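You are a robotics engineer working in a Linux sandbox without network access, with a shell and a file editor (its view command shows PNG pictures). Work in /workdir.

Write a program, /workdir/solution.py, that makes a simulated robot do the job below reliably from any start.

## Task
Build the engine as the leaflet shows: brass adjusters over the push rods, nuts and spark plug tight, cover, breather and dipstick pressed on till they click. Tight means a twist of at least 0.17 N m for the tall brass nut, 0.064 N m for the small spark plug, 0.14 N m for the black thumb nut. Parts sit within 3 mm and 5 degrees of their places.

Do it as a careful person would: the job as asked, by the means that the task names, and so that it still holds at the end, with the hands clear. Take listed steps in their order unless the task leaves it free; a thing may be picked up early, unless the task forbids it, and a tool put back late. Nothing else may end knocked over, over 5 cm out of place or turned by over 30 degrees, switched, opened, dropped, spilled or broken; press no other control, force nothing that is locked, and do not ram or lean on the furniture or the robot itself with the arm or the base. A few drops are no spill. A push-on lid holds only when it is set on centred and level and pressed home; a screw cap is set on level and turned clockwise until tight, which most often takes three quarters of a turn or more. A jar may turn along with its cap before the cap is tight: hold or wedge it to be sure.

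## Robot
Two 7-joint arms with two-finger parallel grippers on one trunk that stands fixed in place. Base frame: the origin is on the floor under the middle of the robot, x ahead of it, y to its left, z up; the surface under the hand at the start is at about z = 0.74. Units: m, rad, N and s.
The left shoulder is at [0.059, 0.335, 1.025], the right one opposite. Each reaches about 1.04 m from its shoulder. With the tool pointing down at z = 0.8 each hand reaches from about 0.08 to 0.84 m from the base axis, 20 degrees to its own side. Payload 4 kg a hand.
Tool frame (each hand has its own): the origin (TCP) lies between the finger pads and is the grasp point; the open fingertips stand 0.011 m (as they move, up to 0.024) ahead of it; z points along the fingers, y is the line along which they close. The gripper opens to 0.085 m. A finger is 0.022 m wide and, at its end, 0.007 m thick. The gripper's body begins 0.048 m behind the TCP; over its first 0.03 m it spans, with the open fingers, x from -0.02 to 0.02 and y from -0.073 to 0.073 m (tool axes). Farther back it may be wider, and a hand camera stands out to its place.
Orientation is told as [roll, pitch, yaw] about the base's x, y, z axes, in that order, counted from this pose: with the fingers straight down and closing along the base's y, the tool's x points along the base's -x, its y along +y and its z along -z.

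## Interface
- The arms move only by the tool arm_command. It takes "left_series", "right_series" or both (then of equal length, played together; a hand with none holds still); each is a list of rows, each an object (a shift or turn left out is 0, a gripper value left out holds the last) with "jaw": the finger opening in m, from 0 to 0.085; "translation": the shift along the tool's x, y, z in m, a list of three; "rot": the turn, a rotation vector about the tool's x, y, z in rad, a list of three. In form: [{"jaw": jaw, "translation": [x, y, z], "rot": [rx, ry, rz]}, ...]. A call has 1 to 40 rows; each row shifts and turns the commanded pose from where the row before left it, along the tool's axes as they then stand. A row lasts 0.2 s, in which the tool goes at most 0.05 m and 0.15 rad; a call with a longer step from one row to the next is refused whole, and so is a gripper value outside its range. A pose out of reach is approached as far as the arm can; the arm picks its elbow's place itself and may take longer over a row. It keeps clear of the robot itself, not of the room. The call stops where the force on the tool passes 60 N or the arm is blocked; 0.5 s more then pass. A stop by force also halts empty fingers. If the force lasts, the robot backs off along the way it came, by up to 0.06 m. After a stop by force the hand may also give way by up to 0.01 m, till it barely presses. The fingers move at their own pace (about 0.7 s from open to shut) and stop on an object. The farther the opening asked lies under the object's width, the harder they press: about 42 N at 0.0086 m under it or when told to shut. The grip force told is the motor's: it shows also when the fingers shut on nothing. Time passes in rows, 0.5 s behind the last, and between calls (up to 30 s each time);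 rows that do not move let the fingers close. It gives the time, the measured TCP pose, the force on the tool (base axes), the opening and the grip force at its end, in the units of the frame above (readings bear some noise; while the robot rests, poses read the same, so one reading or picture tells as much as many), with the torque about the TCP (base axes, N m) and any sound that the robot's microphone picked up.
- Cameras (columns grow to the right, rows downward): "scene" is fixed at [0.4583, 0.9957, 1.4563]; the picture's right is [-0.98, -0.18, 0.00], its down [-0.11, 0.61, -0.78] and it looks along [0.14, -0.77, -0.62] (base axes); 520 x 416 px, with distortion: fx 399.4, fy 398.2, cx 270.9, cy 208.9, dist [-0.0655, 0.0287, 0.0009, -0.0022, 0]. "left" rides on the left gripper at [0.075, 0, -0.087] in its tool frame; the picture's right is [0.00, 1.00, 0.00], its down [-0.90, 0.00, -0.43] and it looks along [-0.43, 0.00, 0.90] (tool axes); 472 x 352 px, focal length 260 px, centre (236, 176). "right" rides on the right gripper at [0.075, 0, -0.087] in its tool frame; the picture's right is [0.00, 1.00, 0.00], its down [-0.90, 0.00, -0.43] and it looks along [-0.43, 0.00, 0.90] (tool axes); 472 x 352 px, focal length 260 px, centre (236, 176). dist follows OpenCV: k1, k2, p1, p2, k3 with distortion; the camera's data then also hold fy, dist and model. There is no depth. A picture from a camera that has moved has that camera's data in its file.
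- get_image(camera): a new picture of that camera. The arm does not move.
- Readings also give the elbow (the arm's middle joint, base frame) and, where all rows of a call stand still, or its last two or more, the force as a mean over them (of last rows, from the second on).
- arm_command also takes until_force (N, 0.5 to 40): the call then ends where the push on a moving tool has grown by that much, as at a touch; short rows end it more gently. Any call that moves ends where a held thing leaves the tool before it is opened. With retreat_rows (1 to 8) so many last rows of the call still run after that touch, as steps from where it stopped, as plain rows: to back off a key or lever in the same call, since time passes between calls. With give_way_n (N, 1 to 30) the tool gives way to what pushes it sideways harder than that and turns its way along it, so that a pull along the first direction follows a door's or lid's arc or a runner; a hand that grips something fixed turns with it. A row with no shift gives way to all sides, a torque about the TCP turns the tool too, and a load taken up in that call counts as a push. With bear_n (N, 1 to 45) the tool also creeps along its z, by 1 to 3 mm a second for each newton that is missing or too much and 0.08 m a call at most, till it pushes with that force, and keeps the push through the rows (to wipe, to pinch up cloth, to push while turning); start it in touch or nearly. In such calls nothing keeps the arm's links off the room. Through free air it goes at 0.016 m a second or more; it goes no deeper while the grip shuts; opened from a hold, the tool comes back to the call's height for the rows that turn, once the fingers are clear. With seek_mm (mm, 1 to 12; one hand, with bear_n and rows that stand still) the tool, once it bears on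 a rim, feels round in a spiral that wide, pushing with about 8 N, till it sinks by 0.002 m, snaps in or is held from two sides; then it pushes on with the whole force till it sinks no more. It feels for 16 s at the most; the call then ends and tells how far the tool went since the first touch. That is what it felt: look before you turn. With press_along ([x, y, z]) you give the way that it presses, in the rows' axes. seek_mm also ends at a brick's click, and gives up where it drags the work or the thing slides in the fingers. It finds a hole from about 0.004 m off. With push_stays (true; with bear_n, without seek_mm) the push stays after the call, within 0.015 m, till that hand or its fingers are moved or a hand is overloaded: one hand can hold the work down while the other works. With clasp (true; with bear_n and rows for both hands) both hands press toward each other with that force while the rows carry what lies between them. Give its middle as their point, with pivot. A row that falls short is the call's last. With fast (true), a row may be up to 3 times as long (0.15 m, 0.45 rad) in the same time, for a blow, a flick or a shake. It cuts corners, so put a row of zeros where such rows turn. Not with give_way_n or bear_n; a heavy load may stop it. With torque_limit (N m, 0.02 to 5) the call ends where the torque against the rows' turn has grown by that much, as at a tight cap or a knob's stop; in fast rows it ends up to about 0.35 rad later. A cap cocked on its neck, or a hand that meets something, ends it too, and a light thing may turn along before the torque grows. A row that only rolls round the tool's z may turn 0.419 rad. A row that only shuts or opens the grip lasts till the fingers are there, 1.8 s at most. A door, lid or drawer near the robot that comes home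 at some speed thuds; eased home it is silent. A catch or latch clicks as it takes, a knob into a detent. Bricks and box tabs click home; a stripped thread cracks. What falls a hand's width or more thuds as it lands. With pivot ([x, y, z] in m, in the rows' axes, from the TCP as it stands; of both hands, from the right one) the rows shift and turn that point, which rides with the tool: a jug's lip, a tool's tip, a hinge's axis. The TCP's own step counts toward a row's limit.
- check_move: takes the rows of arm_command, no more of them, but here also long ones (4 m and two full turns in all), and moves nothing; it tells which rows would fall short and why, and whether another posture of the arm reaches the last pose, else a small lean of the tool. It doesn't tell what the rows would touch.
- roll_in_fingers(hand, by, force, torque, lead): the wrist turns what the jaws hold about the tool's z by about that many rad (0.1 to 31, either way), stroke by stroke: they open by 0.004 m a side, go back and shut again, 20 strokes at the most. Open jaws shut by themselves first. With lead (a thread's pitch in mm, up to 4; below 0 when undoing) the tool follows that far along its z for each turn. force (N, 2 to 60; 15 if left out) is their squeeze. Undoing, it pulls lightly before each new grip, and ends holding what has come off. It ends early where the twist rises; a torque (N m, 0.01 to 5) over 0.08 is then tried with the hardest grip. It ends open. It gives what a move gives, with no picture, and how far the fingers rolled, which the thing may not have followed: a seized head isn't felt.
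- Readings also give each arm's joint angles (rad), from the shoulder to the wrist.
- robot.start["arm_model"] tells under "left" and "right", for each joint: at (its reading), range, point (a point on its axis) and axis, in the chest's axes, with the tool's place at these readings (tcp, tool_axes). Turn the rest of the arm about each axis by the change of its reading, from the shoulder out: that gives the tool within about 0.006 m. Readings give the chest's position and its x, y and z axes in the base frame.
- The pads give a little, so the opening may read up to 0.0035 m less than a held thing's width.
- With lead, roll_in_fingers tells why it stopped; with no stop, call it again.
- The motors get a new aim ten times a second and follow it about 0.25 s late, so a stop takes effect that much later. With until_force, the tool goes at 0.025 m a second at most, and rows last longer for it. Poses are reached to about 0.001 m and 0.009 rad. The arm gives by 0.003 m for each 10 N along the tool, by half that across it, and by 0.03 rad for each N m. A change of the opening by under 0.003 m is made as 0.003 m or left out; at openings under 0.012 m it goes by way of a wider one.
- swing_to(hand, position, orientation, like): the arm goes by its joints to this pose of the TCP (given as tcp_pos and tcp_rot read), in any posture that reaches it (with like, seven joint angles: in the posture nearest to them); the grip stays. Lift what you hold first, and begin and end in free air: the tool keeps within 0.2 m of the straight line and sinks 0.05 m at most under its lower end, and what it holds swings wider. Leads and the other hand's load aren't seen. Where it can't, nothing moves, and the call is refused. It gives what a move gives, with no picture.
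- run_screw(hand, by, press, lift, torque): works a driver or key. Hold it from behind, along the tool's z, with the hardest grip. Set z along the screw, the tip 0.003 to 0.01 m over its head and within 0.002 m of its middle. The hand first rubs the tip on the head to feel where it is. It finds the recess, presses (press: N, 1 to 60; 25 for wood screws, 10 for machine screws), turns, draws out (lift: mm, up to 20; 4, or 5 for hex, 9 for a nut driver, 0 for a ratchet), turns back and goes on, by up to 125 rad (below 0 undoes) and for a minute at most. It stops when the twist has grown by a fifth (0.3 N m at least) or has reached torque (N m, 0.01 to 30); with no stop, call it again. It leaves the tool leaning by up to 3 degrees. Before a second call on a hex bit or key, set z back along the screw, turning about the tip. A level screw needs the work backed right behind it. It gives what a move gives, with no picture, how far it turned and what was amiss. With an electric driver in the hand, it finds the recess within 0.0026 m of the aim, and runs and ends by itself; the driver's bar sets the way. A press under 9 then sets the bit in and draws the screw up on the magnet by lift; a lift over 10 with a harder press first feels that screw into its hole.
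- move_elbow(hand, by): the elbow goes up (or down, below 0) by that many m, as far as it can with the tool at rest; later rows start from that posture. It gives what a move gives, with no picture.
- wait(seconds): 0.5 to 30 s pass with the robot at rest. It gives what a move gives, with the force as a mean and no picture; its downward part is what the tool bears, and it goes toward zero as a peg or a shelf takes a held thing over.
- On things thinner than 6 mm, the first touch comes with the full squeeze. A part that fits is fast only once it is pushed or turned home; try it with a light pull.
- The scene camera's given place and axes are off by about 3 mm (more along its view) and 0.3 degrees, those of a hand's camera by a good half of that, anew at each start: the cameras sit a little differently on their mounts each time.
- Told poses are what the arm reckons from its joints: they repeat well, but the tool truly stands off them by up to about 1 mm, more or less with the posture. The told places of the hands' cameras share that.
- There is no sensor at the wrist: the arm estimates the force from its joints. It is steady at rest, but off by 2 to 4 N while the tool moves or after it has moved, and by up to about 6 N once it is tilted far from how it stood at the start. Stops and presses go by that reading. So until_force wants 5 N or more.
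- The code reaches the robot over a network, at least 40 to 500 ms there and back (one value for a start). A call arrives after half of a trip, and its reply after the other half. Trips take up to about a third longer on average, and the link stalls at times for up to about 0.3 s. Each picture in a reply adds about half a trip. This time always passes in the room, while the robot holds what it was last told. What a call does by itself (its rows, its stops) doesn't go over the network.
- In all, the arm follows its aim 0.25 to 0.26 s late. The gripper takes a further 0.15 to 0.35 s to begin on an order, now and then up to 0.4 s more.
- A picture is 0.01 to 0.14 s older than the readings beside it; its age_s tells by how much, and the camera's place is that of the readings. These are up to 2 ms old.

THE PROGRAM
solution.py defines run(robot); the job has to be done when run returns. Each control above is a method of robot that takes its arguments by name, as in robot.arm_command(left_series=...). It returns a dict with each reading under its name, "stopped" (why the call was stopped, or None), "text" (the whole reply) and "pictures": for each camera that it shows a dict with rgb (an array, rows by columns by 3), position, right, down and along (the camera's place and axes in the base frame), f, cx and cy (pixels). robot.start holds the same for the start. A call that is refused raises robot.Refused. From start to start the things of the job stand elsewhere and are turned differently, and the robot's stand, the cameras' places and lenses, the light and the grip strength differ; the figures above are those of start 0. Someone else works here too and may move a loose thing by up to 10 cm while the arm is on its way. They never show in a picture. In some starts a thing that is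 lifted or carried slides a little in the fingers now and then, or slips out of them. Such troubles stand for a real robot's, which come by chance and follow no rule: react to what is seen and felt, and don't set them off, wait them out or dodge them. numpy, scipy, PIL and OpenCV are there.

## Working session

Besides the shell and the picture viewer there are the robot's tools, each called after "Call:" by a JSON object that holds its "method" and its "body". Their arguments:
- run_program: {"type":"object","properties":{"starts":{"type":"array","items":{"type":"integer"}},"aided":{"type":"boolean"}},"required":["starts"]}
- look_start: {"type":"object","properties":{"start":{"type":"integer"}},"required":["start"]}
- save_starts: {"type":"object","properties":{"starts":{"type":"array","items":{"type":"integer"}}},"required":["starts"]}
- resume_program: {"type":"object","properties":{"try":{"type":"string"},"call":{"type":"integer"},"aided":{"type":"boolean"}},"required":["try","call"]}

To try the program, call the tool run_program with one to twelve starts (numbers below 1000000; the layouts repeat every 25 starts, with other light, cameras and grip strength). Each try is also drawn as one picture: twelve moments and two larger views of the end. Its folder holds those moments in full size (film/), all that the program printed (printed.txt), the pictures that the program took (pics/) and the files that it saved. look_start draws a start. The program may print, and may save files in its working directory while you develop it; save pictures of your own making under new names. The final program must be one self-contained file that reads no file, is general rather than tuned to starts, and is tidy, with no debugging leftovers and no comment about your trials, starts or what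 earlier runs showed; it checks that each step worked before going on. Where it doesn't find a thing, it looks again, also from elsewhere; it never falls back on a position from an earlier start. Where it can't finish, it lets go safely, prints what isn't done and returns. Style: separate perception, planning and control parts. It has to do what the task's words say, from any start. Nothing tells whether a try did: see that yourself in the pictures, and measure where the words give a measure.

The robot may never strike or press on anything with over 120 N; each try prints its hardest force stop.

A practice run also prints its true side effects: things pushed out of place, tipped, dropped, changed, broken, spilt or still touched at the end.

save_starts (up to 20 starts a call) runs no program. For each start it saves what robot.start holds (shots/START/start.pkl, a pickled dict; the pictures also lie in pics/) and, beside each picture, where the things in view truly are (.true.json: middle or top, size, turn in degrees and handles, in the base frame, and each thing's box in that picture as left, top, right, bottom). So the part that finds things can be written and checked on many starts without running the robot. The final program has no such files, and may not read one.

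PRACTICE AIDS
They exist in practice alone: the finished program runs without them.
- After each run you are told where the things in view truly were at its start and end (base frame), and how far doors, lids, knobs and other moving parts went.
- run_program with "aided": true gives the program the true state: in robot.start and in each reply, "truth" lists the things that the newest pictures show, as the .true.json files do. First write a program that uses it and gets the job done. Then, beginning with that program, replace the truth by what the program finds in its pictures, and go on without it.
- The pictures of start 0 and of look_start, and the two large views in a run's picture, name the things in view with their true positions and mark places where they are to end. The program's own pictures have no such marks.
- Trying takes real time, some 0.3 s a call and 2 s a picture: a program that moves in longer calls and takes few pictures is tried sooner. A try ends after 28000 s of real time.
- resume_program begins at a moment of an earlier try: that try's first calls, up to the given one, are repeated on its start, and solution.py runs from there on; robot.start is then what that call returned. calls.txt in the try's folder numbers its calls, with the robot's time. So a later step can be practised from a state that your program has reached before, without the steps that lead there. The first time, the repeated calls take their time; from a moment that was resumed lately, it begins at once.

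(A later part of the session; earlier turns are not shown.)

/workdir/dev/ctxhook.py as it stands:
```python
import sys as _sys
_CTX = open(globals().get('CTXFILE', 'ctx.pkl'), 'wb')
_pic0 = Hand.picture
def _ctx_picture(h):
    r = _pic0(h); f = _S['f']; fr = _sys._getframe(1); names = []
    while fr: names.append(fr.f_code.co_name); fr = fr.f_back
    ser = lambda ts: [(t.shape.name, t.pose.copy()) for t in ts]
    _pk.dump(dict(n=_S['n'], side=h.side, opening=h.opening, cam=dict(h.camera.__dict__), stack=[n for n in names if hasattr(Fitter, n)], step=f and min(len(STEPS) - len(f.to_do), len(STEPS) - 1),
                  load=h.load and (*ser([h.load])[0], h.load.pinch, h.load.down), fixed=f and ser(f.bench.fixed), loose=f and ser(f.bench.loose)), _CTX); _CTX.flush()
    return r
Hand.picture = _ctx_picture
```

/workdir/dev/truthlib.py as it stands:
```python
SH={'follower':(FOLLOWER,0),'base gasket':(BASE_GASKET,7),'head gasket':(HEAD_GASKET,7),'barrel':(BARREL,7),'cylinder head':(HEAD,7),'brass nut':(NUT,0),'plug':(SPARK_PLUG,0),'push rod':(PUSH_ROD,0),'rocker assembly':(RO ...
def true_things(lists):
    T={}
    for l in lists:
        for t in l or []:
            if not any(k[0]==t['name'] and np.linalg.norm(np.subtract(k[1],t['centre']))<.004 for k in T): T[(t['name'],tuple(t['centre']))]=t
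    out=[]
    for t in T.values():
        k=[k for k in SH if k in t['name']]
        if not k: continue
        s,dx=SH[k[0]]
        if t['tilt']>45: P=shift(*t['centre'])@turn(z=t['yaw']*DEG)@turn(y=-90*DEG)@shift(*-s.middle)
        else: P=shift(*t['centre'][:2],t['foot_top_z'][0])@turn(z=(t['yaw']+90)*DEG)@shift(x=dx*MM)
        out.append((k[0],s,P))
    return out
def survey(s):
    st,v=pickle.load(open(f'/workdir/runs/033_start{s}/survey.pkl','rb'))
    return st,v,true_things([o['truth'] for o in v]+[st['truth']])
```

```bash
cd /workdir; diff -r dev/versions/src_v3 src
```

```text
diff -r dev/versions/src_v3/40_vision.py src/40_vision.py
19a20
>         self.novelty, self.unmoved = 1.0, ()
69a71,81
>     def compare_with(self, before, unmoved):
>         """Notes how new (0 to 1) each pixel is against an earlier picture from much the same place.
>         The things that have not moved since then cannot account for what is new."""
>         pixels = np.dstack(np.meshgrid(*map(np.arange, self.size)))
>         rays = np.dstack([(pixels - self.centre) / self.focal, np.ones(pixels.shape[:2])])
>         points = apply(self.camera, rays * 0.9 * (self.eye[2] - TABLE))
>         change = cv2.GaussianBlur(self.tones - sample(before.tones, before.project(points)), (0, 0), 0.7)
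>         change = np.abs(change - np.median(change, (0, 1))).max(2)
>         self.novelty = np.clip((cv2.GaussianBlur(change, (0, 0), 1.5) - np.median(change) - 0.04) / 0.06, 0, 1)
>         self.unmoved = unmoved
> 
71,72c83,84
<         """The same picture, but where the things may account for the colours, these count for
<         less, and the mat is not missed."""
---
>         """The same picture, but where the things may account for the colours or nothing is new,
>         the colours count for less, and the mat is not missed."""
75c87
<             for body in thing.shape.bodies:
---
>             for body in thing.shape.bodies if thing not in self.unmoved else ():
84,85c96,99
<             layer[anything | red if colour == "red" else anything] *= 0.65
<         other.colour_maps[COLOUR_NUMBERS["mat"], anything | red] = 0.8
---
>             layer[anything | red if colour == "red" else anything] *= 0.45 if self.unmoved else 0.65
>         mat = np.where(anything | red, 0.8, self.colour_maps[COLOUR_NUMBERS["mat"]])
>         other.colour_maps *= self.novelty
>         other.colour_maps[COLOUR_NUMBERS["mat"]] = np.maximum(mat, 1 - self.novelty)
diff -r dev/versions/src_v3/45_world.py src/45_world.py
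38c38
<     """Where to search: this far to each side of a middle."""
---
>     """Where to search: this far to each side of a middle, and on things up to this height."""
40a41
>     height: float = 0.0
68a70,74
>     def unmoved(self):
>         """The things that are where they were at first."""
>         return [thing for thing in self.things() if any(
>             first.shape is thing.shape and gap(first.pose, thing.pose)[0] < 5 * MM for first in self.at_first.things)]
> 
110c116,117
<         spots, rests = self._spots(part, area, things, 6 * MM * thorough), self._rests(part)
---
>         spots = self._spots(part, replace(area, height=max(area.height, 6 * MM * thorough)), things)
>         rests = self._rests(part)
150,151c157,158
<     def _spots(self, part, area, things, height):
<         """Places in the area where the part could lie between the things, or on them up to this height."""
---
>     def _spots(self, part, area, things):
>         """Places in the area where the part could lie between the things, or on their flat tops."""
153,155c160,162
<         supports = [thing for thing in things
<                     if part not in self.FIXTURES and (thing.shape is not GASKET_REST or part not in GASKETS)]
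<         spots[:, 2] = HeightMap(supports, MM).under(spots)
---
>         tops = HeightMap([thing for thing in things if part not in self.FIXTURES
>                           and (thing.shape is not GASKET_REST or part not in GASKETS)], MM)
>         spots[:, 2] = tops.under(spots)
157c164,165
<         spots = spots[on_mat & (spots[:, 2] < TABLE + height + MM)]
---
>         flat = np.ptp(tops.under(spots[:, None] + grid((4 * MM, 4 * MM), 4 * MM)), axis=1) < MM
>         spots = spots[on_mat & (spots[:, 2] < TABLE + area.height + MM) & (flat | (spots[:, 2] < TABLE + 0.01))]
192c200,201
<         part, things = thing.shape, self.things(without=thing)
---
>         self.loose.remove(thing)
>         part, things = thing.shape, self.things()
194c203
<         spots = self._spots(part, Area(thing.middle, (0.01 + part.radius / 2,) * 2), things, thing.lowest - TABLE)
---
>         spots = self._spots(part, Area(thing.middle, (0.01 + part.radius / 2,) * 2, thing.lowest - TABLE), things)
196c205,206
<                                  for sighting in rough.search(part, rest, spots, 3)]
---
>                                  for sighting in rough.search(part, rest, spots, 3)
>                                  if not self._overlaps(Thing(part, sighting.pose))]
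202c212,213
<         if best.score > (self.SURE if racked else self.DOUBTFUL):
---
>         least = self.SURE if racked else self.DOUBTFUL
>         if best.score > least and not self._is_mirage(part, best, thorough=True):
203a215
>             self.loose.append(thing)
205d216
<             self.loose.remove(thing)
diff -r dev/versions/src_v3/80_job.py src/80_job.py
14c14
<     ROUNDS, SURVEYS = 20, 6  # at most, for one step
---
>     ROUNDS, SURVEYS = 20, 5  # at most, for one step
26a27
>         self.first_survey = {}  # each hand's pictures
44,45c45
<                 if self.delivered is step and self.is_in_place(step, site, step.shows) or (
<                         not self.look_for(step.part, site) and self.is_in_place(step, site, step.shows - 0.07)):
---
>                 if self.delivered is step and self.is_in_place(step, site, step.shows):
46a47,51
>                 accounted_for = self.look_for(step.part, site)
>                 if not accounted_for and self.is_in_place(step, site, step.shows - 0.07):
>                     return self.fasten(step)
>                 if not accounted_for or not self.loose(step.part):
>                     self.look_for_changes()
124c129,131
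<             pictures += [hand.camera.picture(shot, FULLY_OPEN) for shot in shots]
---
>             taken = [hand.camera.picture(shot, FULLY_OPEN) for shot in shots]
>             self.first_survey.setdefault(hand, taken)
>             pictures += taken
167a175,186
>     def look_for_changes(self):
>         """Takes the first survey's pictures again, and searches where they differ, on top of things too."""
>         pictures = []
>         for hand in self.hands:
>             for before in self.first_survey[hand]:
>                 with suppress(Trouble):
>                     self.travel(hand, before.gripper.pose, FULLY_OPEN)
>                     pictures.append(hand.picture())
>                     pictures[-1].compare_with(before, self.bench.unmoved())
>         self.take_stock(pictures, replace(Bench.MAT, height=0.18), thorough=True)
>         self.sought = self.bench.missing()
> 
323c342,343
<         on its thread or catch. The hand looks from where it is, and at need from elsewhere."""
---
>         on its thread or catch. If it was felt into place, a look from where the hand is may do.
>         Otherwise it takes three from aside, since from above an empty hole resembles a part in it."""
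329c349,350
<         for turned in (0, 120, 120, 120):
---
>         turns, needed = ((0, 120, 120, 120), 1) if self.delivered is step else ((120, 120, 120), 3)
>         for turned in turns:
331c352
<                 self.go_and_see(self.hands, top, self.CLOSE, heading(self.hand.aim) + turned * DEG, 25 * DEG)
---
>                 self.go_and_see(self.hands, top, self.CLOSE, heading(self.hand.aim) + turned * DEG, 30 * DEG)
335a357
>             if len(pictures) >= needed:
```

```bash
cd /workdir; cat src/80_job.py
```

```text
# =============================================================================
# The job: looking, fetching, fitting and fastening, step by step.
# =============================================================================

class Fitter:
    """Builds the engine with both hands, one at a time."""

    SURVEY = {"right": ((0.44, -0.15), (0.44, -0.42), (0.72, -0.42), (0.72, -0.15)),
              "left": ((0.44, 0.3), (0.44, 0.52), (0.7, 0.52), (0.72, 0.3), (0.72, 0.08), (0.44, 0.08))}
    OUTLOOKS = ((180, 0), (90, 25), (270, 25))  # the tool's yaw and the slant of the view, in degrees
    CLOSE, NEARBY, OVERVIEW = 0.19, 0.3, 0.4  # distances to look from
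    ROUNDS, SURVEYS = 20, 5  # at most, for one step

    def __init__(self, robot):
        self.sounds = []
        self.hands = [Hand(robot, side, self.sounds) for side in ("right", "left")]
        self.bench = Bench()
        self.router = Router(self.bench, self.hands)
        self.to_do = list(STEPS)
        self.outlooks = itertools.cycle(self.OUTLOOKS)
        self.hand, self.leg = self.hands[0], None  # the hand that moved last, and the last carry
        self.delivered = None  # the step whose part was last let go in its place
        self.sought = Counter()  # what was still missing after the last survey
        self.surveys = 0  # how many the present step has taken
        self.first_survey = {}  # each hand's pictures
        self.screwed = Counter()  # how far each step's part has been turned

    def build(self):
        for hand in self.hands:
            with suppress(Trouble):
                hand.swing_home()
        self.get_acquainted()
        while self.to_do:
            self.fit(self.to_do[0])
            self.to_do.pop(0)

    def fit(self, step):
        """Carries out one step. Each round begins with a look at how the last one left things."""
        site, self.surveys = None, 0
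        for _ in range(self.ROUNDS):
            try:
                self.put_back()
                if self.delivered is step and self.is_in_place(step, site, step.shows):
                    return self.fasten(step)
                accounted_for = self.look_for(step.part, site)
                if not accounted_for and self.is_in_place(step, site, step.shows - 0.07):
                    return self.fasten(step)
                if not accounted_for or not self.loose(step.part):
                    self.look_for_changes()
                site = self.carry(step)
            except Trouble as trouble:
                print(f"{step.part.name}: {trouble}")
                site = site if trouble.site is None else trouble.site
                if self.surveys >= self.SURVEYS and not self.loose(step.part):
                    break
        raise Trouble(f"the {step.part.name} could not be fitted")

    def withdraw(self):
        """Puts down what is still held and takes both hands clear."""
        for action in (self.put_back, self.let_go, *(partial(self.park, hand) for hand in self.hands)):
            try:
                action()
            except Trouble as trouble:
                print(f"While withdrawing: {trouble}")

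    # --- Getting about ---

    def obstacles(self):
        """The known things. A part that is unaccounted for may be standing over its seat."""
        things = self.bench.things()
        for step in self.to_do[:1] if self.leg and not self.leg.hand.load else ():
            if self.bench.missing()[step.part]:
                things.append(Thing(step.part, raised(self.bench.seat(step), step.travel + step.way_in)))
        return things

    def travel(self, hand, goal, jaw=None):
        """Takes the hand over the things to the goal, once the other is out of the way."""
        for other in self.hands:
            if other is not hand:
                self.park(other)
        self.hand = hand
        self._fly(hand, goal, jaw)

    def park(self, hand):
        if gap(hand.aim, hand.kinematics.parking)[0] > 0.05:
            self._fly(hand, hand.kinematics.parking, None)

    def _fly(self, hand, goal, jaw):
        heights = HeightMap(self.obstacles(), TRAVEL_MARGIN, TRAVEL_FLOOR)
        points = [whole_gripper(opening)[::2] for opening in (hand.opening, jaw) if opening is not None]
        if hand.load:
            points.append(apply(hand.load.pose, some_of(hand.load.shape.skin, 600)))
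        points = np.vstack(points)
        clearance = heights.clearance(hand.aim, points)[0]
        if clearance < 0:
            hand.rise(TRAVEL_MARGIN - clearance)
        for bring_into_posture in (hand.lift_elbow, hand.swing_home):
            bring_into_posture()
            way = next(filter(hand.can_follow, ways_over(hand, goal, heights, points)), None)
            if way:
                return hand.follow(way, jaw)
        hand.failures.append(goal)
        raise Trouble(f"the {hand.side} arm finds no way there")

    # --- Looking ---

    def go_and_see(self, hands, target, distance, yaw, slant, of=None):
        """Brings one of the hands to where its camera shows the target, which may be part of a thing."""
        screens = self.bench.things(without=of)
        hand, tool = viewpoint(hands, self.obstacles(), screens, target, distance, yaw, slant)
        self.travel(hand, tool, FULLY_OPEN)
        return hand

    def survey(self):
        """Pictures of the whole bench, each time from another side. The first calibrate the cameras."""
        (yaw, slant), pictures = next(self.outlooks), []
        self.surveys += 1
        for hand in self.hands:
            shots, tools = [], []
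            for x, y in self.SURVEY[hand.side]:
                with suppress(Trouble):
                    self.go_and_see([hand], np.array([x, y, TABLE]), self.OVERVIEW, yaw * DEG, slant * DEG)
                    shots.append(hand.shot())
                    tools.append(hand.pose)
            if shots and not hand.camera.calibrated:
                hand.camera.calibrate(shots, tools)
            taken = [hand.camera.picture(shot, FULLY_OPEN) for shot in shots]
            self.first_survey.setdefault(hand, taken)
            pictures += taken
        return pictures

    def get_acquainted(self):
        """Finds the things, and the engine's exact place. Where that is not borne out, it begins anew."""
        bench, located = self.bench, False
        for _ in self.OUTLOOKS:
            if bench.missing():
                pictures = self.survey()
                bench.search(pictures, thorough=True)
                engine = bench.the(CRANKCASE)
                if engine and not located:
                    located = bench.locate_engine(self.look_round(engine, apply(engine.pose, 0.1 * UP), 0.24))
                if not located:
                    bench.fixed, bench.loose = [], []
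                bench.remember(pictures)
        if not located:
            raise Trouble("the crankcase is not to be seen")
        self.sought = bench.missing()

    def look_round(self, thing, target, distance):
        """Pictures of this point of the thing from three sides, as far as the arms get there."""
        pictures = []
        for yaw in (90, 180, 270):
            with suppress(Trouble):
                pictures.append(self.go_and_see(self.hands, target, distance, yaw * DEG, 30 * DEG, of=thing).picture())
        return pictures

    def look_for(self, part, site):
        """Looks for what has gone missing: round the site, and then all over the mat. The fixtures bear
        likenesses of many things, so the search is thorough only once that has failed. True if it turned up."""
        pictures = []
        self.bench.mirages.clear()
        for yaw, slant in self.OUTLOOKS if site is not None else ():
            if self.bench.missing() - self.sought:
                with suppress(Trouble):
                    spot = np.array([*site[:2], TABLE])
                    pictures.append(self.go_and_see(self.hands, spot, self.NEARBY, yaw * DEG, slant * DEG).picture())
                    self.take_stock(pictures, Area(spot, (0.15, 0.15)))
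        if self.bench.missing() - self.sought or not self.loose(part):
            self.take_stock(self.survey() + pictures, Bench.MAT, thorough=part in self.sought)
        lost, self.sought = self.bench.missing() - self.sought, self.bench.missing()
        return not lost

    def look_for_changes(self):
        """Takes the first survey's pictures again, and searches where they differ, on top of things too."""
        pictures = []
        for hand in self.hands:
            for before in self.first_survey[hand]:
                with suppress(Trouble):
                    self.travel(hand, before.gripper.pose, FULLY_OPEN)
                    pictures.append(hand.picture())
                    pictures[-1].compare_with(before, self.bench.unmoved())
        self.take_stock(pictures, replace(Bench.MAT, height=0.18), thorough=True)
        self.sought = self.bench.missing()

    def take_stock(self, pictures, area, thorough=False):
        """Forgets what the pictures no longer show, searches them for what is missing, and has a
        close look at what turns up."""
        bench = self.bench
        for thing in dict.fromkeys(thing for picture in pictures for thing in bench.in_view(picture)):
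            best = View(pictures, bench.things(without=thing)).best_for(thing.shape, thing.pose).pictures
            if not bench.review(thing, best):
                bench.forget(thing)
        for _ in range(3):
            if all([bench.reconsider(thing, self.look_round(thing, thing.middle, self.CLOSE + thing.shape.radius / 2))
                    for thing in bench.search(pictures, area, thorough)]):
                break

    def loose(self, part):
        return [thing for thing in self.bench.loose if thing.shape is part]

    def study(self, leg):
        """Takes close pictures of the leg's thing until it is clear how it lies, and corrects by them
        that thing and its neighbours."""
        thing, yaw, pictures = leg.thing, heading(leg.take.place @ leg.hold.tool), []
        distance = self.CLOSE + thing.shape.radius / 2
        least = Bench.SURE if thing.shape is PUSH_ROD else Bench.DOUBTFUL  # any bright edge resembles a rod
        for turned, slant in ((0, 15), (90, 35), (-90, 35)):
            self.go_and_see([leg.hand], thing.middle, distance, yaw + turned * DEG, slant * DEG, of=thing)
            pictures.append(leg.hand.picture())
            sighting = self.bench.review(thing, pictures, 10 * MM, either_way=True, least=least)
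            self.confirm(thing, sighting)
            if sighting.lead > 0.08:
                break
        for other in self.bench.in_view(pictures[0]):
            if other is not thing and other.distance(thing.middle) < thing.shape.radius + 0.05:
                self.bench.review(other, pictures[:1])
        return pictures

    def confirm(self, thing, is_there):
        if not is_there:
            self.bench.forget(thing)
            raise Trouble(f"the {thing.shape.name} is not where it was", thing.middle)

    # --- Carrying ---

    def carry(self, step):
        """Makes one carry toward the step's seat. Gives the place where the thing was left."""
        goal = raised(self.bench.seat(step), step.travel + step.drop)
        rough = self.choose(step.part, goal)
        thing, close_ups = rough.thing, self.study(rough)
        leg = thing.shape is step.part and self.router.leg(thing, goal) or self.router.leg_aside(thing)
        if not leg:
            raise Trouble(f"there is no room to grip the {thing.shape.name}")
        self.pick_up(leg, close_ups)
        if leg.final:
            self.insert(leg, step)
        else:
            self.set_down(leg, leg.leave)
        return leg.leave.place[:3, 3]

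    def choose(self, part, goal):
        """The best leg for any part of this kind, or else one that takes it or a neighbour into the open."""
        legs = list(filter(None, (self.router.leg(thing, goal) for thing in self.loose(part))))
        if legs:
            return min(legs, key=lambda leg: leg.cost)
        for thing in self.loose(part):
            for other in (thing, *self.router.obstacles(thing)):
                leg = self.router.leg_aside(other)
                if leg:
                    return leg
        doubted = self.loose(part)
        for thing in doubted:
            self.bench.forget(thing)
        raise Trouble(f"no {part.name} is in sight and within reach", doubted[0].middle if doubted else goal[:3, 3])

    def pick_up(self, leg, close_ups):
        hand, thing, planned = leg.hand, leg.thing, leg.thing.pose
        self.travel(hand, raised(leg.hold.entry(leg.take.place @ leg.hold.tool), APPROACH), leg.take.opening)
        picture = hand.picture()
        if thing in self.bench.in_view(picture, share=0.6):
            is_there = self.bench.review(thing, [picture], 3 * MM, least=Bench.FAINT)
            self.confirm(thing, is_there and gap(planned, thing.pose)[0] < 5 * MM)
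            self.bench.refine(thing, [picture, *close_ups])
        leg.take.place = thing.pose @ inverse(planned) @ leg.take.place
        tool = leg.take.place @ leg.hold.tool
        hand.move(raised(leg.hold.entry(tool), APPROACH - 0.01))
        self.bench.forget(thing)
        self.leg, self.delivered = leg, None
        try:
            hand.grasp(thing.shape, leg.hold, tool)
        except Trouble:
            hand.failures.append(tool)
            hand.release(leg.hold, leg.take.opening)
            raise

    def set_down(self, leg, grip):
        hand, thing = leg.hand, leg.thing
        thing.pose, tool = grip.resting, grip.place @ inverse(hand.load.pose)
        depth = RACKED[thing.shape][1] if self.bench.is_racked(thing) else 0
        self.travel(hand, raised(tool, depth + 0.04))
        if depth:
            hand.ease_in(raised(tool, depth), depth, push=3 * MM)
        else:
            hand.lower(raised(tool, -3 * MM), step=2 * MM)
        self.bench.loose.append(thing)
        hand.release(leg.hold, grip.opening)

    def put_back(self):
        """Puts down what is still in the fingers."""
        if self.leg and self.leg.hand.load:
            self.set_down(self.leg, self.router.refuge(self.leg))

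    def let_go(self):
        """Lowers what is still in the fingers until it touches, and leaves it there."""
        if self.hand.load:
            self.hand.lower(at_height(self.hand.aim, TABLE), step=4 * MM)
            self.hand.release(self.leg.hold, self.leg.take.opening)

    # --- Fitting ---

    def insert(self, leg, step):
        hand, part = leg.hand, step.part
        room = Room(self.bench.things())
        goal = raised(leg.leave.place, -step.drop)
        hover = raised(goal, max(step.way_in, -room.tight.clearance(goal, part.skin)[0]) + 12 * MM)
        self.travel(hand, hover @ inverse(hand.load.pose))
        for _ in range(3):
            picture = self.check_load(leg)
            distance, angle = gap(hand.pose @ hand.load.pose, hover)
            if distance < 3 * MM and angle < 3 * DEG:
                break
            hand.move(hover @ inverse(hand.load.pose))
        drop = np.clip(MM - room.headroom(goal @ inverse(hand.load.pose), leg.hold.width), 0, step.drop)
        held = Thing(part, picture.gripper.pose @ hand.load.pose)
        tool = self.bench.drift(step.host, picture, [held]) @ goal @ inverse(hand.load.pose)
        self.sounds.clear()
        self.screwed[step] = 0
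        mouth = raised(tool, step.way_in)
        if step.shallow:
            mouth = hand.gauge(mouth)
        if not hand.ease_in(mouth, step.way_in - drop, push=0 if drop else 3 * MM):
            hand.failures.append(tool)
            raise Trouble(f"the {part.name} finds no way in")
        self.delivered = step
        hand.release(leg.hold, leg.leave.opening)

    def check_load(self, leg):
        """Takes a picture and learns from it how the load now sits in the fingers."""
        hand = leg.hand
        picture = hand.picture()
        sighting = sight_load(picture, hand.load)
        if sighting.edges < 0.15 or abs(hand.opening - leg.hold.width) > 2.5 * MM:
            hand.failures.append(leg.take.place @ leg.hold.tool)
            raise Trouble(f"the {hand.load.shape.name} does not sit in the fingers as it should")
        hand.load.pose = sighting.pose
        return picture

    def is_in_place(self, step, site, least):
        """Whether a part that was let go at the site shows, with at least this score, on its seat or
        on its thread or catch. If it was felt into place, a look from where the hand is may do.
        Otherwise it takes three from aside, since from above an empty hole resembles a part in it."""
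        part, seat, pictures = step.part, self.bench.seat(step), []
        if site is None or not self.bench.missing()[part] or math.dist(site[:2], seat[:2, 3]) > part.radius + 0.02:
            return False
        places = [raised(seat, height) for height in {0, step.travel / 2, step.travel}]
        top = apply(seat, UP * part.hull[:, 2].max())
        turns, needed = ((0, 120, 120, 120), 1) if self.delivered is step else ((120, 120, 120), 3)
        for turned in turns:
            if turned:
                self.go_and_see(self.hands, top, self.CLOSE, heading(self.hand.aim) + turned * DEG, 30 * DEG)
            picture = self.hand.picture()
            if picture.shows(top[None]).all():
                picture.stand_at(inverse(self.bench.drift(step.host, picture, [Thing(part, seat)])) @ picture.camera)
                pictures.append(picture)
            if len(pictures) >= needed:
                sighting = self.bench.sight_at(part, places, pictures)
                distance, angle = min(gap(sighting.pose, place) for place in places)
                if sighting.score > least and sighting.colours > 0.6 and distance < 4 * MM and angle < 5 * DEG:
                    return True
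        return False

    # --- Fastening ---

    def fasten(self, step):
        seat = self.bench.seat(step)
        if step.torque:
            self.screw_on(step, seat)
        elif step.travel:
            self.press_on(step, seat)
        self.bench.fixed.append(Thing(step.part, seat))

    def come_over(self, hand, tool, opening, thing, host):
        """Brings the hand over its pose at the thing, and gives that pose as a picture corrects it."""
        self.travel(hand, raised(tool, SHORT_APPROACH), opening)
        tool = pose(apply(self.bench.drift(host, hand.picture(), [thing]), tool[:3, 3]), tool[:3, :3])
        hand.move(raised(tool, SHORT_APPROACH - 5 * MM))
        return tool

    def screw_on(self, step, seat):
        def travel_left():
            return max(step.travel - self.screwed[step] * THREAD_PITCH / (2 * math.pi), 0)
        thing = Thing(step.part, raised(seat, travel_left()))
        hand, tool, opening = screwing_grip(thing, seat, Room(self.bench.things()), self.hands)
        hand.lower(self.come_over(hand, tool, opening, thing, step.host), step=2.5 * MM)
        turned, tight = hand.screw(step.torque)
        self.screwed[step] += turned
        hand.rise(SHORT_APPROACH)
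        if not tight or travel_left() > 2 * MM:
            raise Trouble(f"the {step.part.name} did not go tight on its seat", seat[:3, 3])

    def press_on(self, step, seat):
        if not self.hand.heard_click():
            thing = Thing(step.part, raised(seat, step.travel))
            hand, tool = pressing_pose(thing, Room(self.bench.things()), self.hands)
            hand.lower(raised(self.come_over(hand, tool, 0.0, thing, step.host), -6 * MM))
            hand.press()
        if not self.hand.heard_click():
            raise Trouble(f"the {step.part.name} did not click", seat[:3, 3])


def run(robot):
    fitter = Fitter(robot)
    try:
        fitter.build()
    except Exception as trouble:  # whatever ends the work, the hands still have to let go and get clear
        print(f"Stopped: {trouble}. Not done: {', '.join(step.part.name for step in fitter.to_do)}.")
    fitter.withdraw()
```

```bash
cd /workdir; cat dev/trace.py; ls dev; cat dev/xseat.py dev/x20.py 2>/dev/null
```

```text
# ---------------- development trace (not part of the final program) ----------------
import pickle as _pk, time as _tm, functools as _ft, traceback as _tb, os as _os
np.set_printoptions(suppress=True, linewidth=220, precision=1)
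_LOG = open(globals().get('LOGFILE', 'log.txt'), 'w'); _S = {'n': 0, 't': 0, 'truth': [], 'depth': 0, 'f': None, 't0': _tm.time()}
exec(open('/workdir/dev/truthlib.py').read())
def _log(*a): print('%4d %5.0f %s' % (_S['n'], _S['t'], ' ' * _S['depth']) + ' '.join(map(str, a)), file=_LOG, flush=True)
def _p(T): return '[%.1f %.1f %.1f]' % tuple(T[:3, 3] * 1e3)
def _d(T): return _p(T) + '(%.1f %.1f %.1f)' % tuple(rotation_vector(T) / DEG)
def _tool(T): return _p(T) + '%d/%d' % (round(heading(T) / DEG), round(-math.degrees(math.atan2(-T[2, 0], -T[2, 2]))))
def _terr(part, P):
    tr = [t for t in _S['truth'] or [] if any(k in t['name'] and v[0] is part for k, v in SH.items())]
    if not tr: return ''
    m = apply(P, part.middle); t = min(tr, key=lambda t: np.linalg.norm(m - t['centre']))
    return 'T%s tilt %.0f/%.0f' % ((m - t['centre']) * 1e3, t['tilt'], math.degrees(math.acos(np.clip(P[2, 2], -1, 1))))
class _Rec:
    def __init__(s, r):
        s.r, s.start, s.Refused = r, r.start, getattr(r, 'Refused', Exception)
        s.f = open('calls.pkl', 'wb') if not globals().get('REPLAY') else None
        if s.f: _pk.dump(r.start, s.f)
    def __getattr__(s, name):
        def call(**k):
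            _S['n'] += 1
            if not globals().get('REPLAY') and (_S['n'] > globals().get('CALLS', 2500) or _tm.time() - _S['t0'] > globals().get('LIMIT', 3300)): raise RuntimeError('dev cap reached')
            try: o = getattr(s.r, name)(**k)
            except s.Refused as e:
                _log('REFUSED', name, e)
                if s.f: _pk.dump((name, k, {'refused': str(e)}), s.f)
                raise
            _S['t'] = o.get('t', _S['t']); _S['truth'] = o.get('truth', [])
            if s.f:
                oo = {**o, 'pictures': {c: {**p, 'rgb': cv2.imencode('.png', np.asarray(p['rgb']))[1]} for c, p in o.get('pictures', {}).items()}}
                _pk.dump((name, k, oo), s.f); s.f.flush()
            extra = [l[:200] for l in o['text'].split('\n') if not l.startswith(('left_', 'right_', 'chest', 't:')) and l.strip() and 'changed by as much' not in l and 'joints allow' not in l]
            for side in ('left', 'right'):
                if o.get(side + '_joint angles', [0, 1])[1] < .08 and side + '_series' in k: extra.append('%s q2 %.2f' % (side, o[side + '_joint angles'][1]))
            if name == 'move_elbow': extra.append('by %.2f' % k['by'])
            if name != 'get_image' and extra and extra != ['every row is in reach']: _log('  !', name, extra)
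            return o
        return call
def _wrap(cls, name, pre=None, post=None, deep=True):
    f = getattr(cls, name) if isinstance(cls, type) else cls[name]
    @_ft.wraps(f)
    def g(*a, **k):
        before = pre(*a, **k) if pre else None
        if isinstance(before, str): _log(name, before)
        _S['depth'] += deep
        try: r = f(*a, **k)
        except Trouble as e:
            if not getattr(e, 'logged', 0): _log('TROUBLE in', name, type(e).__name__, e); e.logged = 1
            raise
        finally: _S['depth'] -= deep
        txt = post(r, before, *a, **k) if post else None
        if txt: _log(name, '->', txt)
        return r
    setattr(cls, name, g) if isinstance(cls, type) else cls.__setitem__(name, g)
_PARTS = {p.name: p for p in Bench.SEARCH_ORDER}
def _save(f):
    if globals().get('REPLAY'): return
    ser = lambda ts: [(t.shape.name, t.pose) for t in ts]
    _pk.dump(dict(n=_S['n'], fixed=ser(f.bench.fixed), loose=ser(f.bench.loose), left=len(f.to_do), start=_S['start'],
                  cams=[h.camera.__dict__ for h in f.hands]), open('state%d.pkl' % (len(STEPS) - len(f.to_do)), 'wb'))
def _leg(l): return l and '%s %s %s > %s %s c%.1f w%.0f p%.0f,%.0f' % (l.thing.shape.name, l.hand.side, _tool(l.take.place @ l.hold.tool), _tool(l.leave.place @ l.hold.tool), 'final' if l.final else 'aside', l.cost, l.hold.width * 1e3, (l.take.opening - l.hold.width) * 1e3, (l.leave.opening - l.hold.width) * 1e3)
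exec(open('/workdir/dev/hooks.py').read())
_run = run
def run(robot):
    t0, c0 = _tm.time(), _tm.process_time()
    if globals().get('RESUME'):
        st = _pk.load(open(RESUME, 'rb')); o = robot.wait(seconds=.5); robot.start = {**st['start'], **o, 'arm_model': st['start']['arm_model']}; _S['n'] = st['n'] + 1
        def acquainted(f):
            f.bench.fixed, f.bench.loose = ([Thing(_PARTS[n], P) for n, P in st[k]] for k in ('fixed', 'loose'))
            f.to_do = f.to_do[len(STEPS) - st['left']:]
            for h, c in zip(f.hands, st['cams']): h.camera.__dict__.update(c)
        Fitter.build = lambda f: (acquainted(f), [(f.fit(f.to_do[0]), f.to_do.pop(0)) for _ in list(f.to_do)])
    _S['start'] = {k: v for k, v in robot.start.items() if k != 'pictures'}
    try: _run(_Rec(robot))
    except Exception:
        _log(_tb.format_exc()); print(_tb.format_exc()[-500:])
        if globals().get('REPLAY'): raise
    _log('END real %.0f cpu %.0f' % (_tm.time() - t0, _tm.process_time() - c0))
ba.py
bench17.pkl
bench20.pkl
build.sh
cal_engine.py
crop.py
ctxhook.py
data.py
drops.py
ed.py
ex1.py
ex10.py
ex11.py
ex12.py
ex13.py
ex14.py
ex15.py
ex16.py
ex17.py
ex2.py
ex3.py
ex4.py
ex5.py
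ex6.py
ex7.py
ex8.py
ex9.py
exlib.py
hooks.py
keep17
meas.py
replay.py
sheet.py
show.py
state20.pkl
t_clutter.py
t_detect.py
t_engine.py
t_fallen.py
t_false.py
t_first.py
t_hull.py
t_load.py
t_load2.py
t_margin.py
t_over.py
t_plan.py
t_pre.py
t_recon.py
t_rock.py
t_rock2.py
t_route.py
t_show.py
t_slide.py
t_study.py
tools.py
trace.py
truthlib.py
unaided.py
util.py
versions
vis.py
x20.py
x20b.py
x_gasket.py
x_tumble.py
x_tumble2.py
xseat.py
_fity=Fitter.fit; _fasteny=Fitter.fasten
def _probe(f,step,tag):
    d,f.delivered=f.delivered,None; m=f.bench.missing; f.bench.missing=lambda:KIT; leg,f.leg=f.leg,(f.leg if tag=='FULL' else None); _log('SEAT',tag,step.part.name)
    try: f.is_in_place(step,f.bench.seat(step)[:3,3],step.shows-.07)
    except Trouble: pass
    f.delivered,f.leg=d,leg; del f.bench.missing
def _fit4(f,step):
    if step.part in PROBE: _probe(f,step,'EMPTY')
    _fity(f,step)
def _fasten4(f,step):
    if step.part in (FOLLOWER,PUSH_ROD): _probe(f,step,'FULL')
    _fasteny(f,step)
PROBE=set(KIT)
Fitter.fit,Fitter.fasten=_fit4,_fasten4
import json as _js, glob as _gl
def _shot(n):
    f,=_gl.glob('/workdir/runs/057_start20/pics/%03d_*.png'%n); return f.split('_')[-1][:-4],{**_js.load(open(f[:-3]+'json')),'rgb':cv2.imread(f)[...,::-1].copy()}
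_fitx,_carryx=Fitter.fit,Fitter.carry
def _fit3(f,step):
    if not f.first_survey:
        for h in f.hands: f.first_survey[h]=[h.camera.picture(s,.085) for side,s in map(_shot,(7,11,16,19,27,31,34,38,41,45)) if side==h.side]
        f.bench.remember(sum(f.first_survey.values(),[])); next(f.outlooks)
    _fitx(f,step)
def _carry3(f,step):
    if not _S.get('slipped'):
        _S['slipped']=1; f.bench.forget(min(f.loose(FOLLOWER),key=lambda t:t.middle[1])); raise Trouble('slipped',f.hands[0].pose[:3,3])
    return _carryx(f,step)
Fitter.fit,Fitter.carry=_fit3,_carry3
```

```bash
cd /workdir; cat dev/hooks.py | cut -c1-260; cat dev/drops.py | cut -c1-220
```

```text
def _fit(f, step): _save(f); _S['f'] = f; return '===== %d %s' % (len(STEPS) - len(f.to_do), step.part.name)
_wrap(Fitter, 'fit', _fit)
_wrap(Fitter, 'get_acquainted', None, lambda r, b, f: '; '.join('%s %s' % (t.shape.name, _p(t.pose)) for t in f.bench.things()) + ' engine ' + _d(f.bench.the(CRANKCASE).pose) + ' missing ' + str([p.name for p in f.bench.missing()]))
_wrap(Fitter, 'survey', lambda f: '')
_wrap(Fitter, 'take_stock', lambda f, pics, area, thorough=False: '%s h%.0f %s' % (area.middle * 1e3, 6 * thorough, [p.name for p in f.bench.missing()]))
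_wrap(Bench, 'search', lambda b, *a, **k: set(b.things()), lambda r, old, b, *a, **k: '; '.join('%s %s tilt %.0f %s' % (t.shape.name, _p(t.pose), math.degrees(math.acos(np.clip(t.pose[2, 2], -1, 1))), _terr(t.shape, t.pose)) for t in b.things() if t not in old
_wrap(Fitter, 'choose', None, lambda r, *a: _leg(r))
_wrap(Fitter, 'pick_up', lambda f, leg, *a: _leg(leg))
_wrap(Fitter, 'set_down', lambda f, leg, grip: _d(grip.resting))
_wrap(Fitter, 'insert', lambda *a: '')
_wrap(Fitter, 'carry'); _wrap(Fitter, 'look_for'); _wrap(Fitter, 'fasten'); _wrap(Fitter, '_fly')
_wrap(Fitter, 'is_in_place', None, lambda r, *a: str(r))
_wrap(Fitter, 'screw_on', lambda *a: '')
_wrap(Fitter, 'press_on', lambda *a: '')
_wrap(Fitter, 'come_over', lambda f, h, tool, *a: h.side + _tool(tool))
_wrap(Hand, 'swing_home', lambda h: h.side)
_wrap(Bench, 'review', lambda b, t, *a, **k: t.pose.copy(), lambda r, old, b, t, pics, *a, **k: (not r or gap(old, t.pose)[0] > 2e-3 or _S['f'] and t.shape is _S['f'].to_do[0].part) and '%s %s moved %s %.0fdeg score %.2f %s' % (t.shape.name, r and 'lead %.2f' 
_wrap(Bench, 'refine', lambda b, t, *a: t.pose.copy(), lambda r, old, b, t, *a: '%s by %s %s' % (t.shape.name, (t.pose - old)[:3, 3] * 1e3, _terr(t.shape, t.pose)))
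_wrap(Bench, 'drift', None, lambda r, _, b, host, *a: '%s %s %.2fdeg' % (host.name, (r @ b.the(host).pose - b.the(host).pose)[:3, 3] * 1e3, yaw_of(r) / DEG))
_wrap(Bench, 'sight_at', None, lambda r, _, b, part, places, *a: '%s %.2f (%.2f/%.2f) off %s %s' % (part.name, r.score, r.edges, r.colours, _d(inverse(min(places, key=lambda P: P[2, 3])) @ r.pose), _terr(part, r.pose)))
_wrap(globals(), 'sight_load', None, lambda r, _, pic, load: '%.2f/%.2f mid %s turn %s %s' % (r.edges, r.colours, (apply(r.pose, load.shape.middle) - load.middle) * 1e3, rotation_vector(r.pose @ inverse(load.pose)) / DEG, _terr(load.shape, pic.gripper.pose @ r
_wrap(Hand, 'grasp', None, lambda r, _, h, part, hold, tool: 'w %.1f off %s' % (h.opening * 1e3, _d(inverse(tool) @ h.pose)))
_wrap(Hand, 'gauge', None, lambda r, _, h, mouth: 'rim off %.1f' % ((r - mouth)[2, 3] * 1e3))
_wrap(Hand, 'ease_in', lambda h, mouth, depth, push: 'mouth %s depth %.1f' % (_tool(mouth), depth * 1e3), lambda r, _, h, mouth, depth, push: '%s at %s rel bottom %.1f' % (r, (h.pose - mouth)[:2, 3] * 1e3, (h.height - mouth[2, 3] + depth) * 1e3))
_wrap(Hand, '_feel_for_hole', lambda h, centre, *a: 'first %s' % ((h.pose - centre)[:3, 3] * 1e3))
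_wrap(Hand, '_tap', None, lambda r, _, h, centre, spot, rim: '%s z-rim %.1f' % ((h.pose - centre)[:2, 3] * 1e3, (h.height - rim) * 1e3))
_wrap(Hand, 'screw', None, lambda r, _, h, *a: '%s %s' % (r, _p(h.pose)))
if globals().get('FAST'):
    _fa = Fitter.fasten
    def _fasten(f, step):
        if step.part is NUT or step.part is SPARK_PLUG and FAST == 1: f.bench.fixed.append(Thing(step.part, raised(f.bench.seat(step), step.travel)))
        else: _fa(f, step)
    Fitter.fasten = _fasten
if globals().get('DROPS'): exec(open('/workdir/dev/drops.py').read())
if not globals().get('REPLAY'): exec(open('/workdir/dev/ctxhook.py').read())
_wrap(Bench, 'reconsider', lambda b, t, pics: t.pose.copy(), lambda r, old, b, t, pics: '%s %s %s moved %s score %.2f %s' % (r, t.shape.name, _p(t.pose), (t.middle - apply(old, t.shape.middle)) * 1e3, View(pics, b.things(t)).judge(t.shape, t.pose).score, _terr
if globals().get('X'): exec(open('/workdir/dev/%s.py' % X).read())
if 'STOP' in globals():
    _fit0 = Fitter.fit
    def _fit_stop(f, step):
        if len(STEPS) - len(f.to_do) >= STOP: f.to_do[:] = f.to_do[:1]; raise Trouble('practice stop')
        _fit0(f, step)
    Fitter.fit = _fit_stop
_wrap(Camera, 'calibrate', None, lambda r, _, c, *a: 'mount %s told %s' % (_d(inverse(CAMERA_MOUNT) @ c.mount), _d(inverse(CAMERA_MOUNT) @ c.told_mount)))
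_wrap(Bench, 'locate_engine', lambda b, p: _d(b.the(CRANKCASE).pose), lambda r, _, b, p: '%s %.2f' % (r, View(p).judge(CRANKCASE, b.the(CRANKCASE).pose).score))
_b0 = Fitter.build
def _b1(f):
    try: _b0(f)
    except Trouble: raise
    except Exception: _log(_tb.format_exc()); raise
Fitter.build = _b1
# practice: let each kind of part go once on its way, as a slip would
import random as _rn, sys as _sys
_rng = _rn.Random(); _D = {'left': None, 'done': Counter()}
Fitter.ROUNDS = 8
_g0, _s0, _f0 = Hand.grasp, Hand.send, Fitter.fit
def _grasp(h, part, hold, tool):
    _g0(h, part, hold, tool); _D['left'] = None
    if _D['done'][part] < (2 if part is NUT else 1) and part.name not in globals().get('SPARE', ()): _D['left'] = _rng.randint(*globals().get('WHEN', (6, 26)))
def _send(h, poses, jaw=None, **options):
    k = _D['left']
    if not h.load or k is None or options or jaw is not None: return _s0(h, poses, jaw, **options)
    if k >= len(poses) - 1 and not (len(poses) > 3 and _sys._getframe(2).f_code.co_name == '_fly'):
        _D['left'] = max(k - len(poses), 0); return _s0(h, poses, jaw, **options)
    k = min(k, len(poses) - 2); _D['left'] = None; _D['done'][h.load.shape] += 1
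    rows = rows_through([h.aim, *poses[:k + 4]]); rows[k]['jaw'] = h.jaw = min(h.opening + 6 * MM, FULLY_OPEN)
    _log('DROP', h.load.shape.name, _tool(poses[k]))
    h.read(h.call('arm_command', **{h.side + '_series': rows}))
    raise RuntimeError('no drop')
def _fit2(f, step):
    try: _f0(f, step)
    except Trouble as e:
        _log('GIVEN UP', e); print('GIVEN UP', e)
        if step.part in (BARREL, HEAD): raise
        with suppress(Trouble): f.put_back()
        for t in f.loose(step.part)[:1]:
            if len(f.loose(step.part)) >= sum(s.part is step.part for s in f.to_do): f.bench.loose.remove(t); f.bench.fixed.append(t)
        if sum(t.shape is step.part for t in f.bench.fixed) < sum(s.part is step.part for s in STEPS[:len(STEPS) - len(f.to_do) + 1]): f.bench.fixed.append(Thing(step.part, f.bench.seat(step)))
        f.sought = f.bench.missing()
Hand.grasp, Hand.send, Fitter.fit = _grasp, _send, _fit2
```

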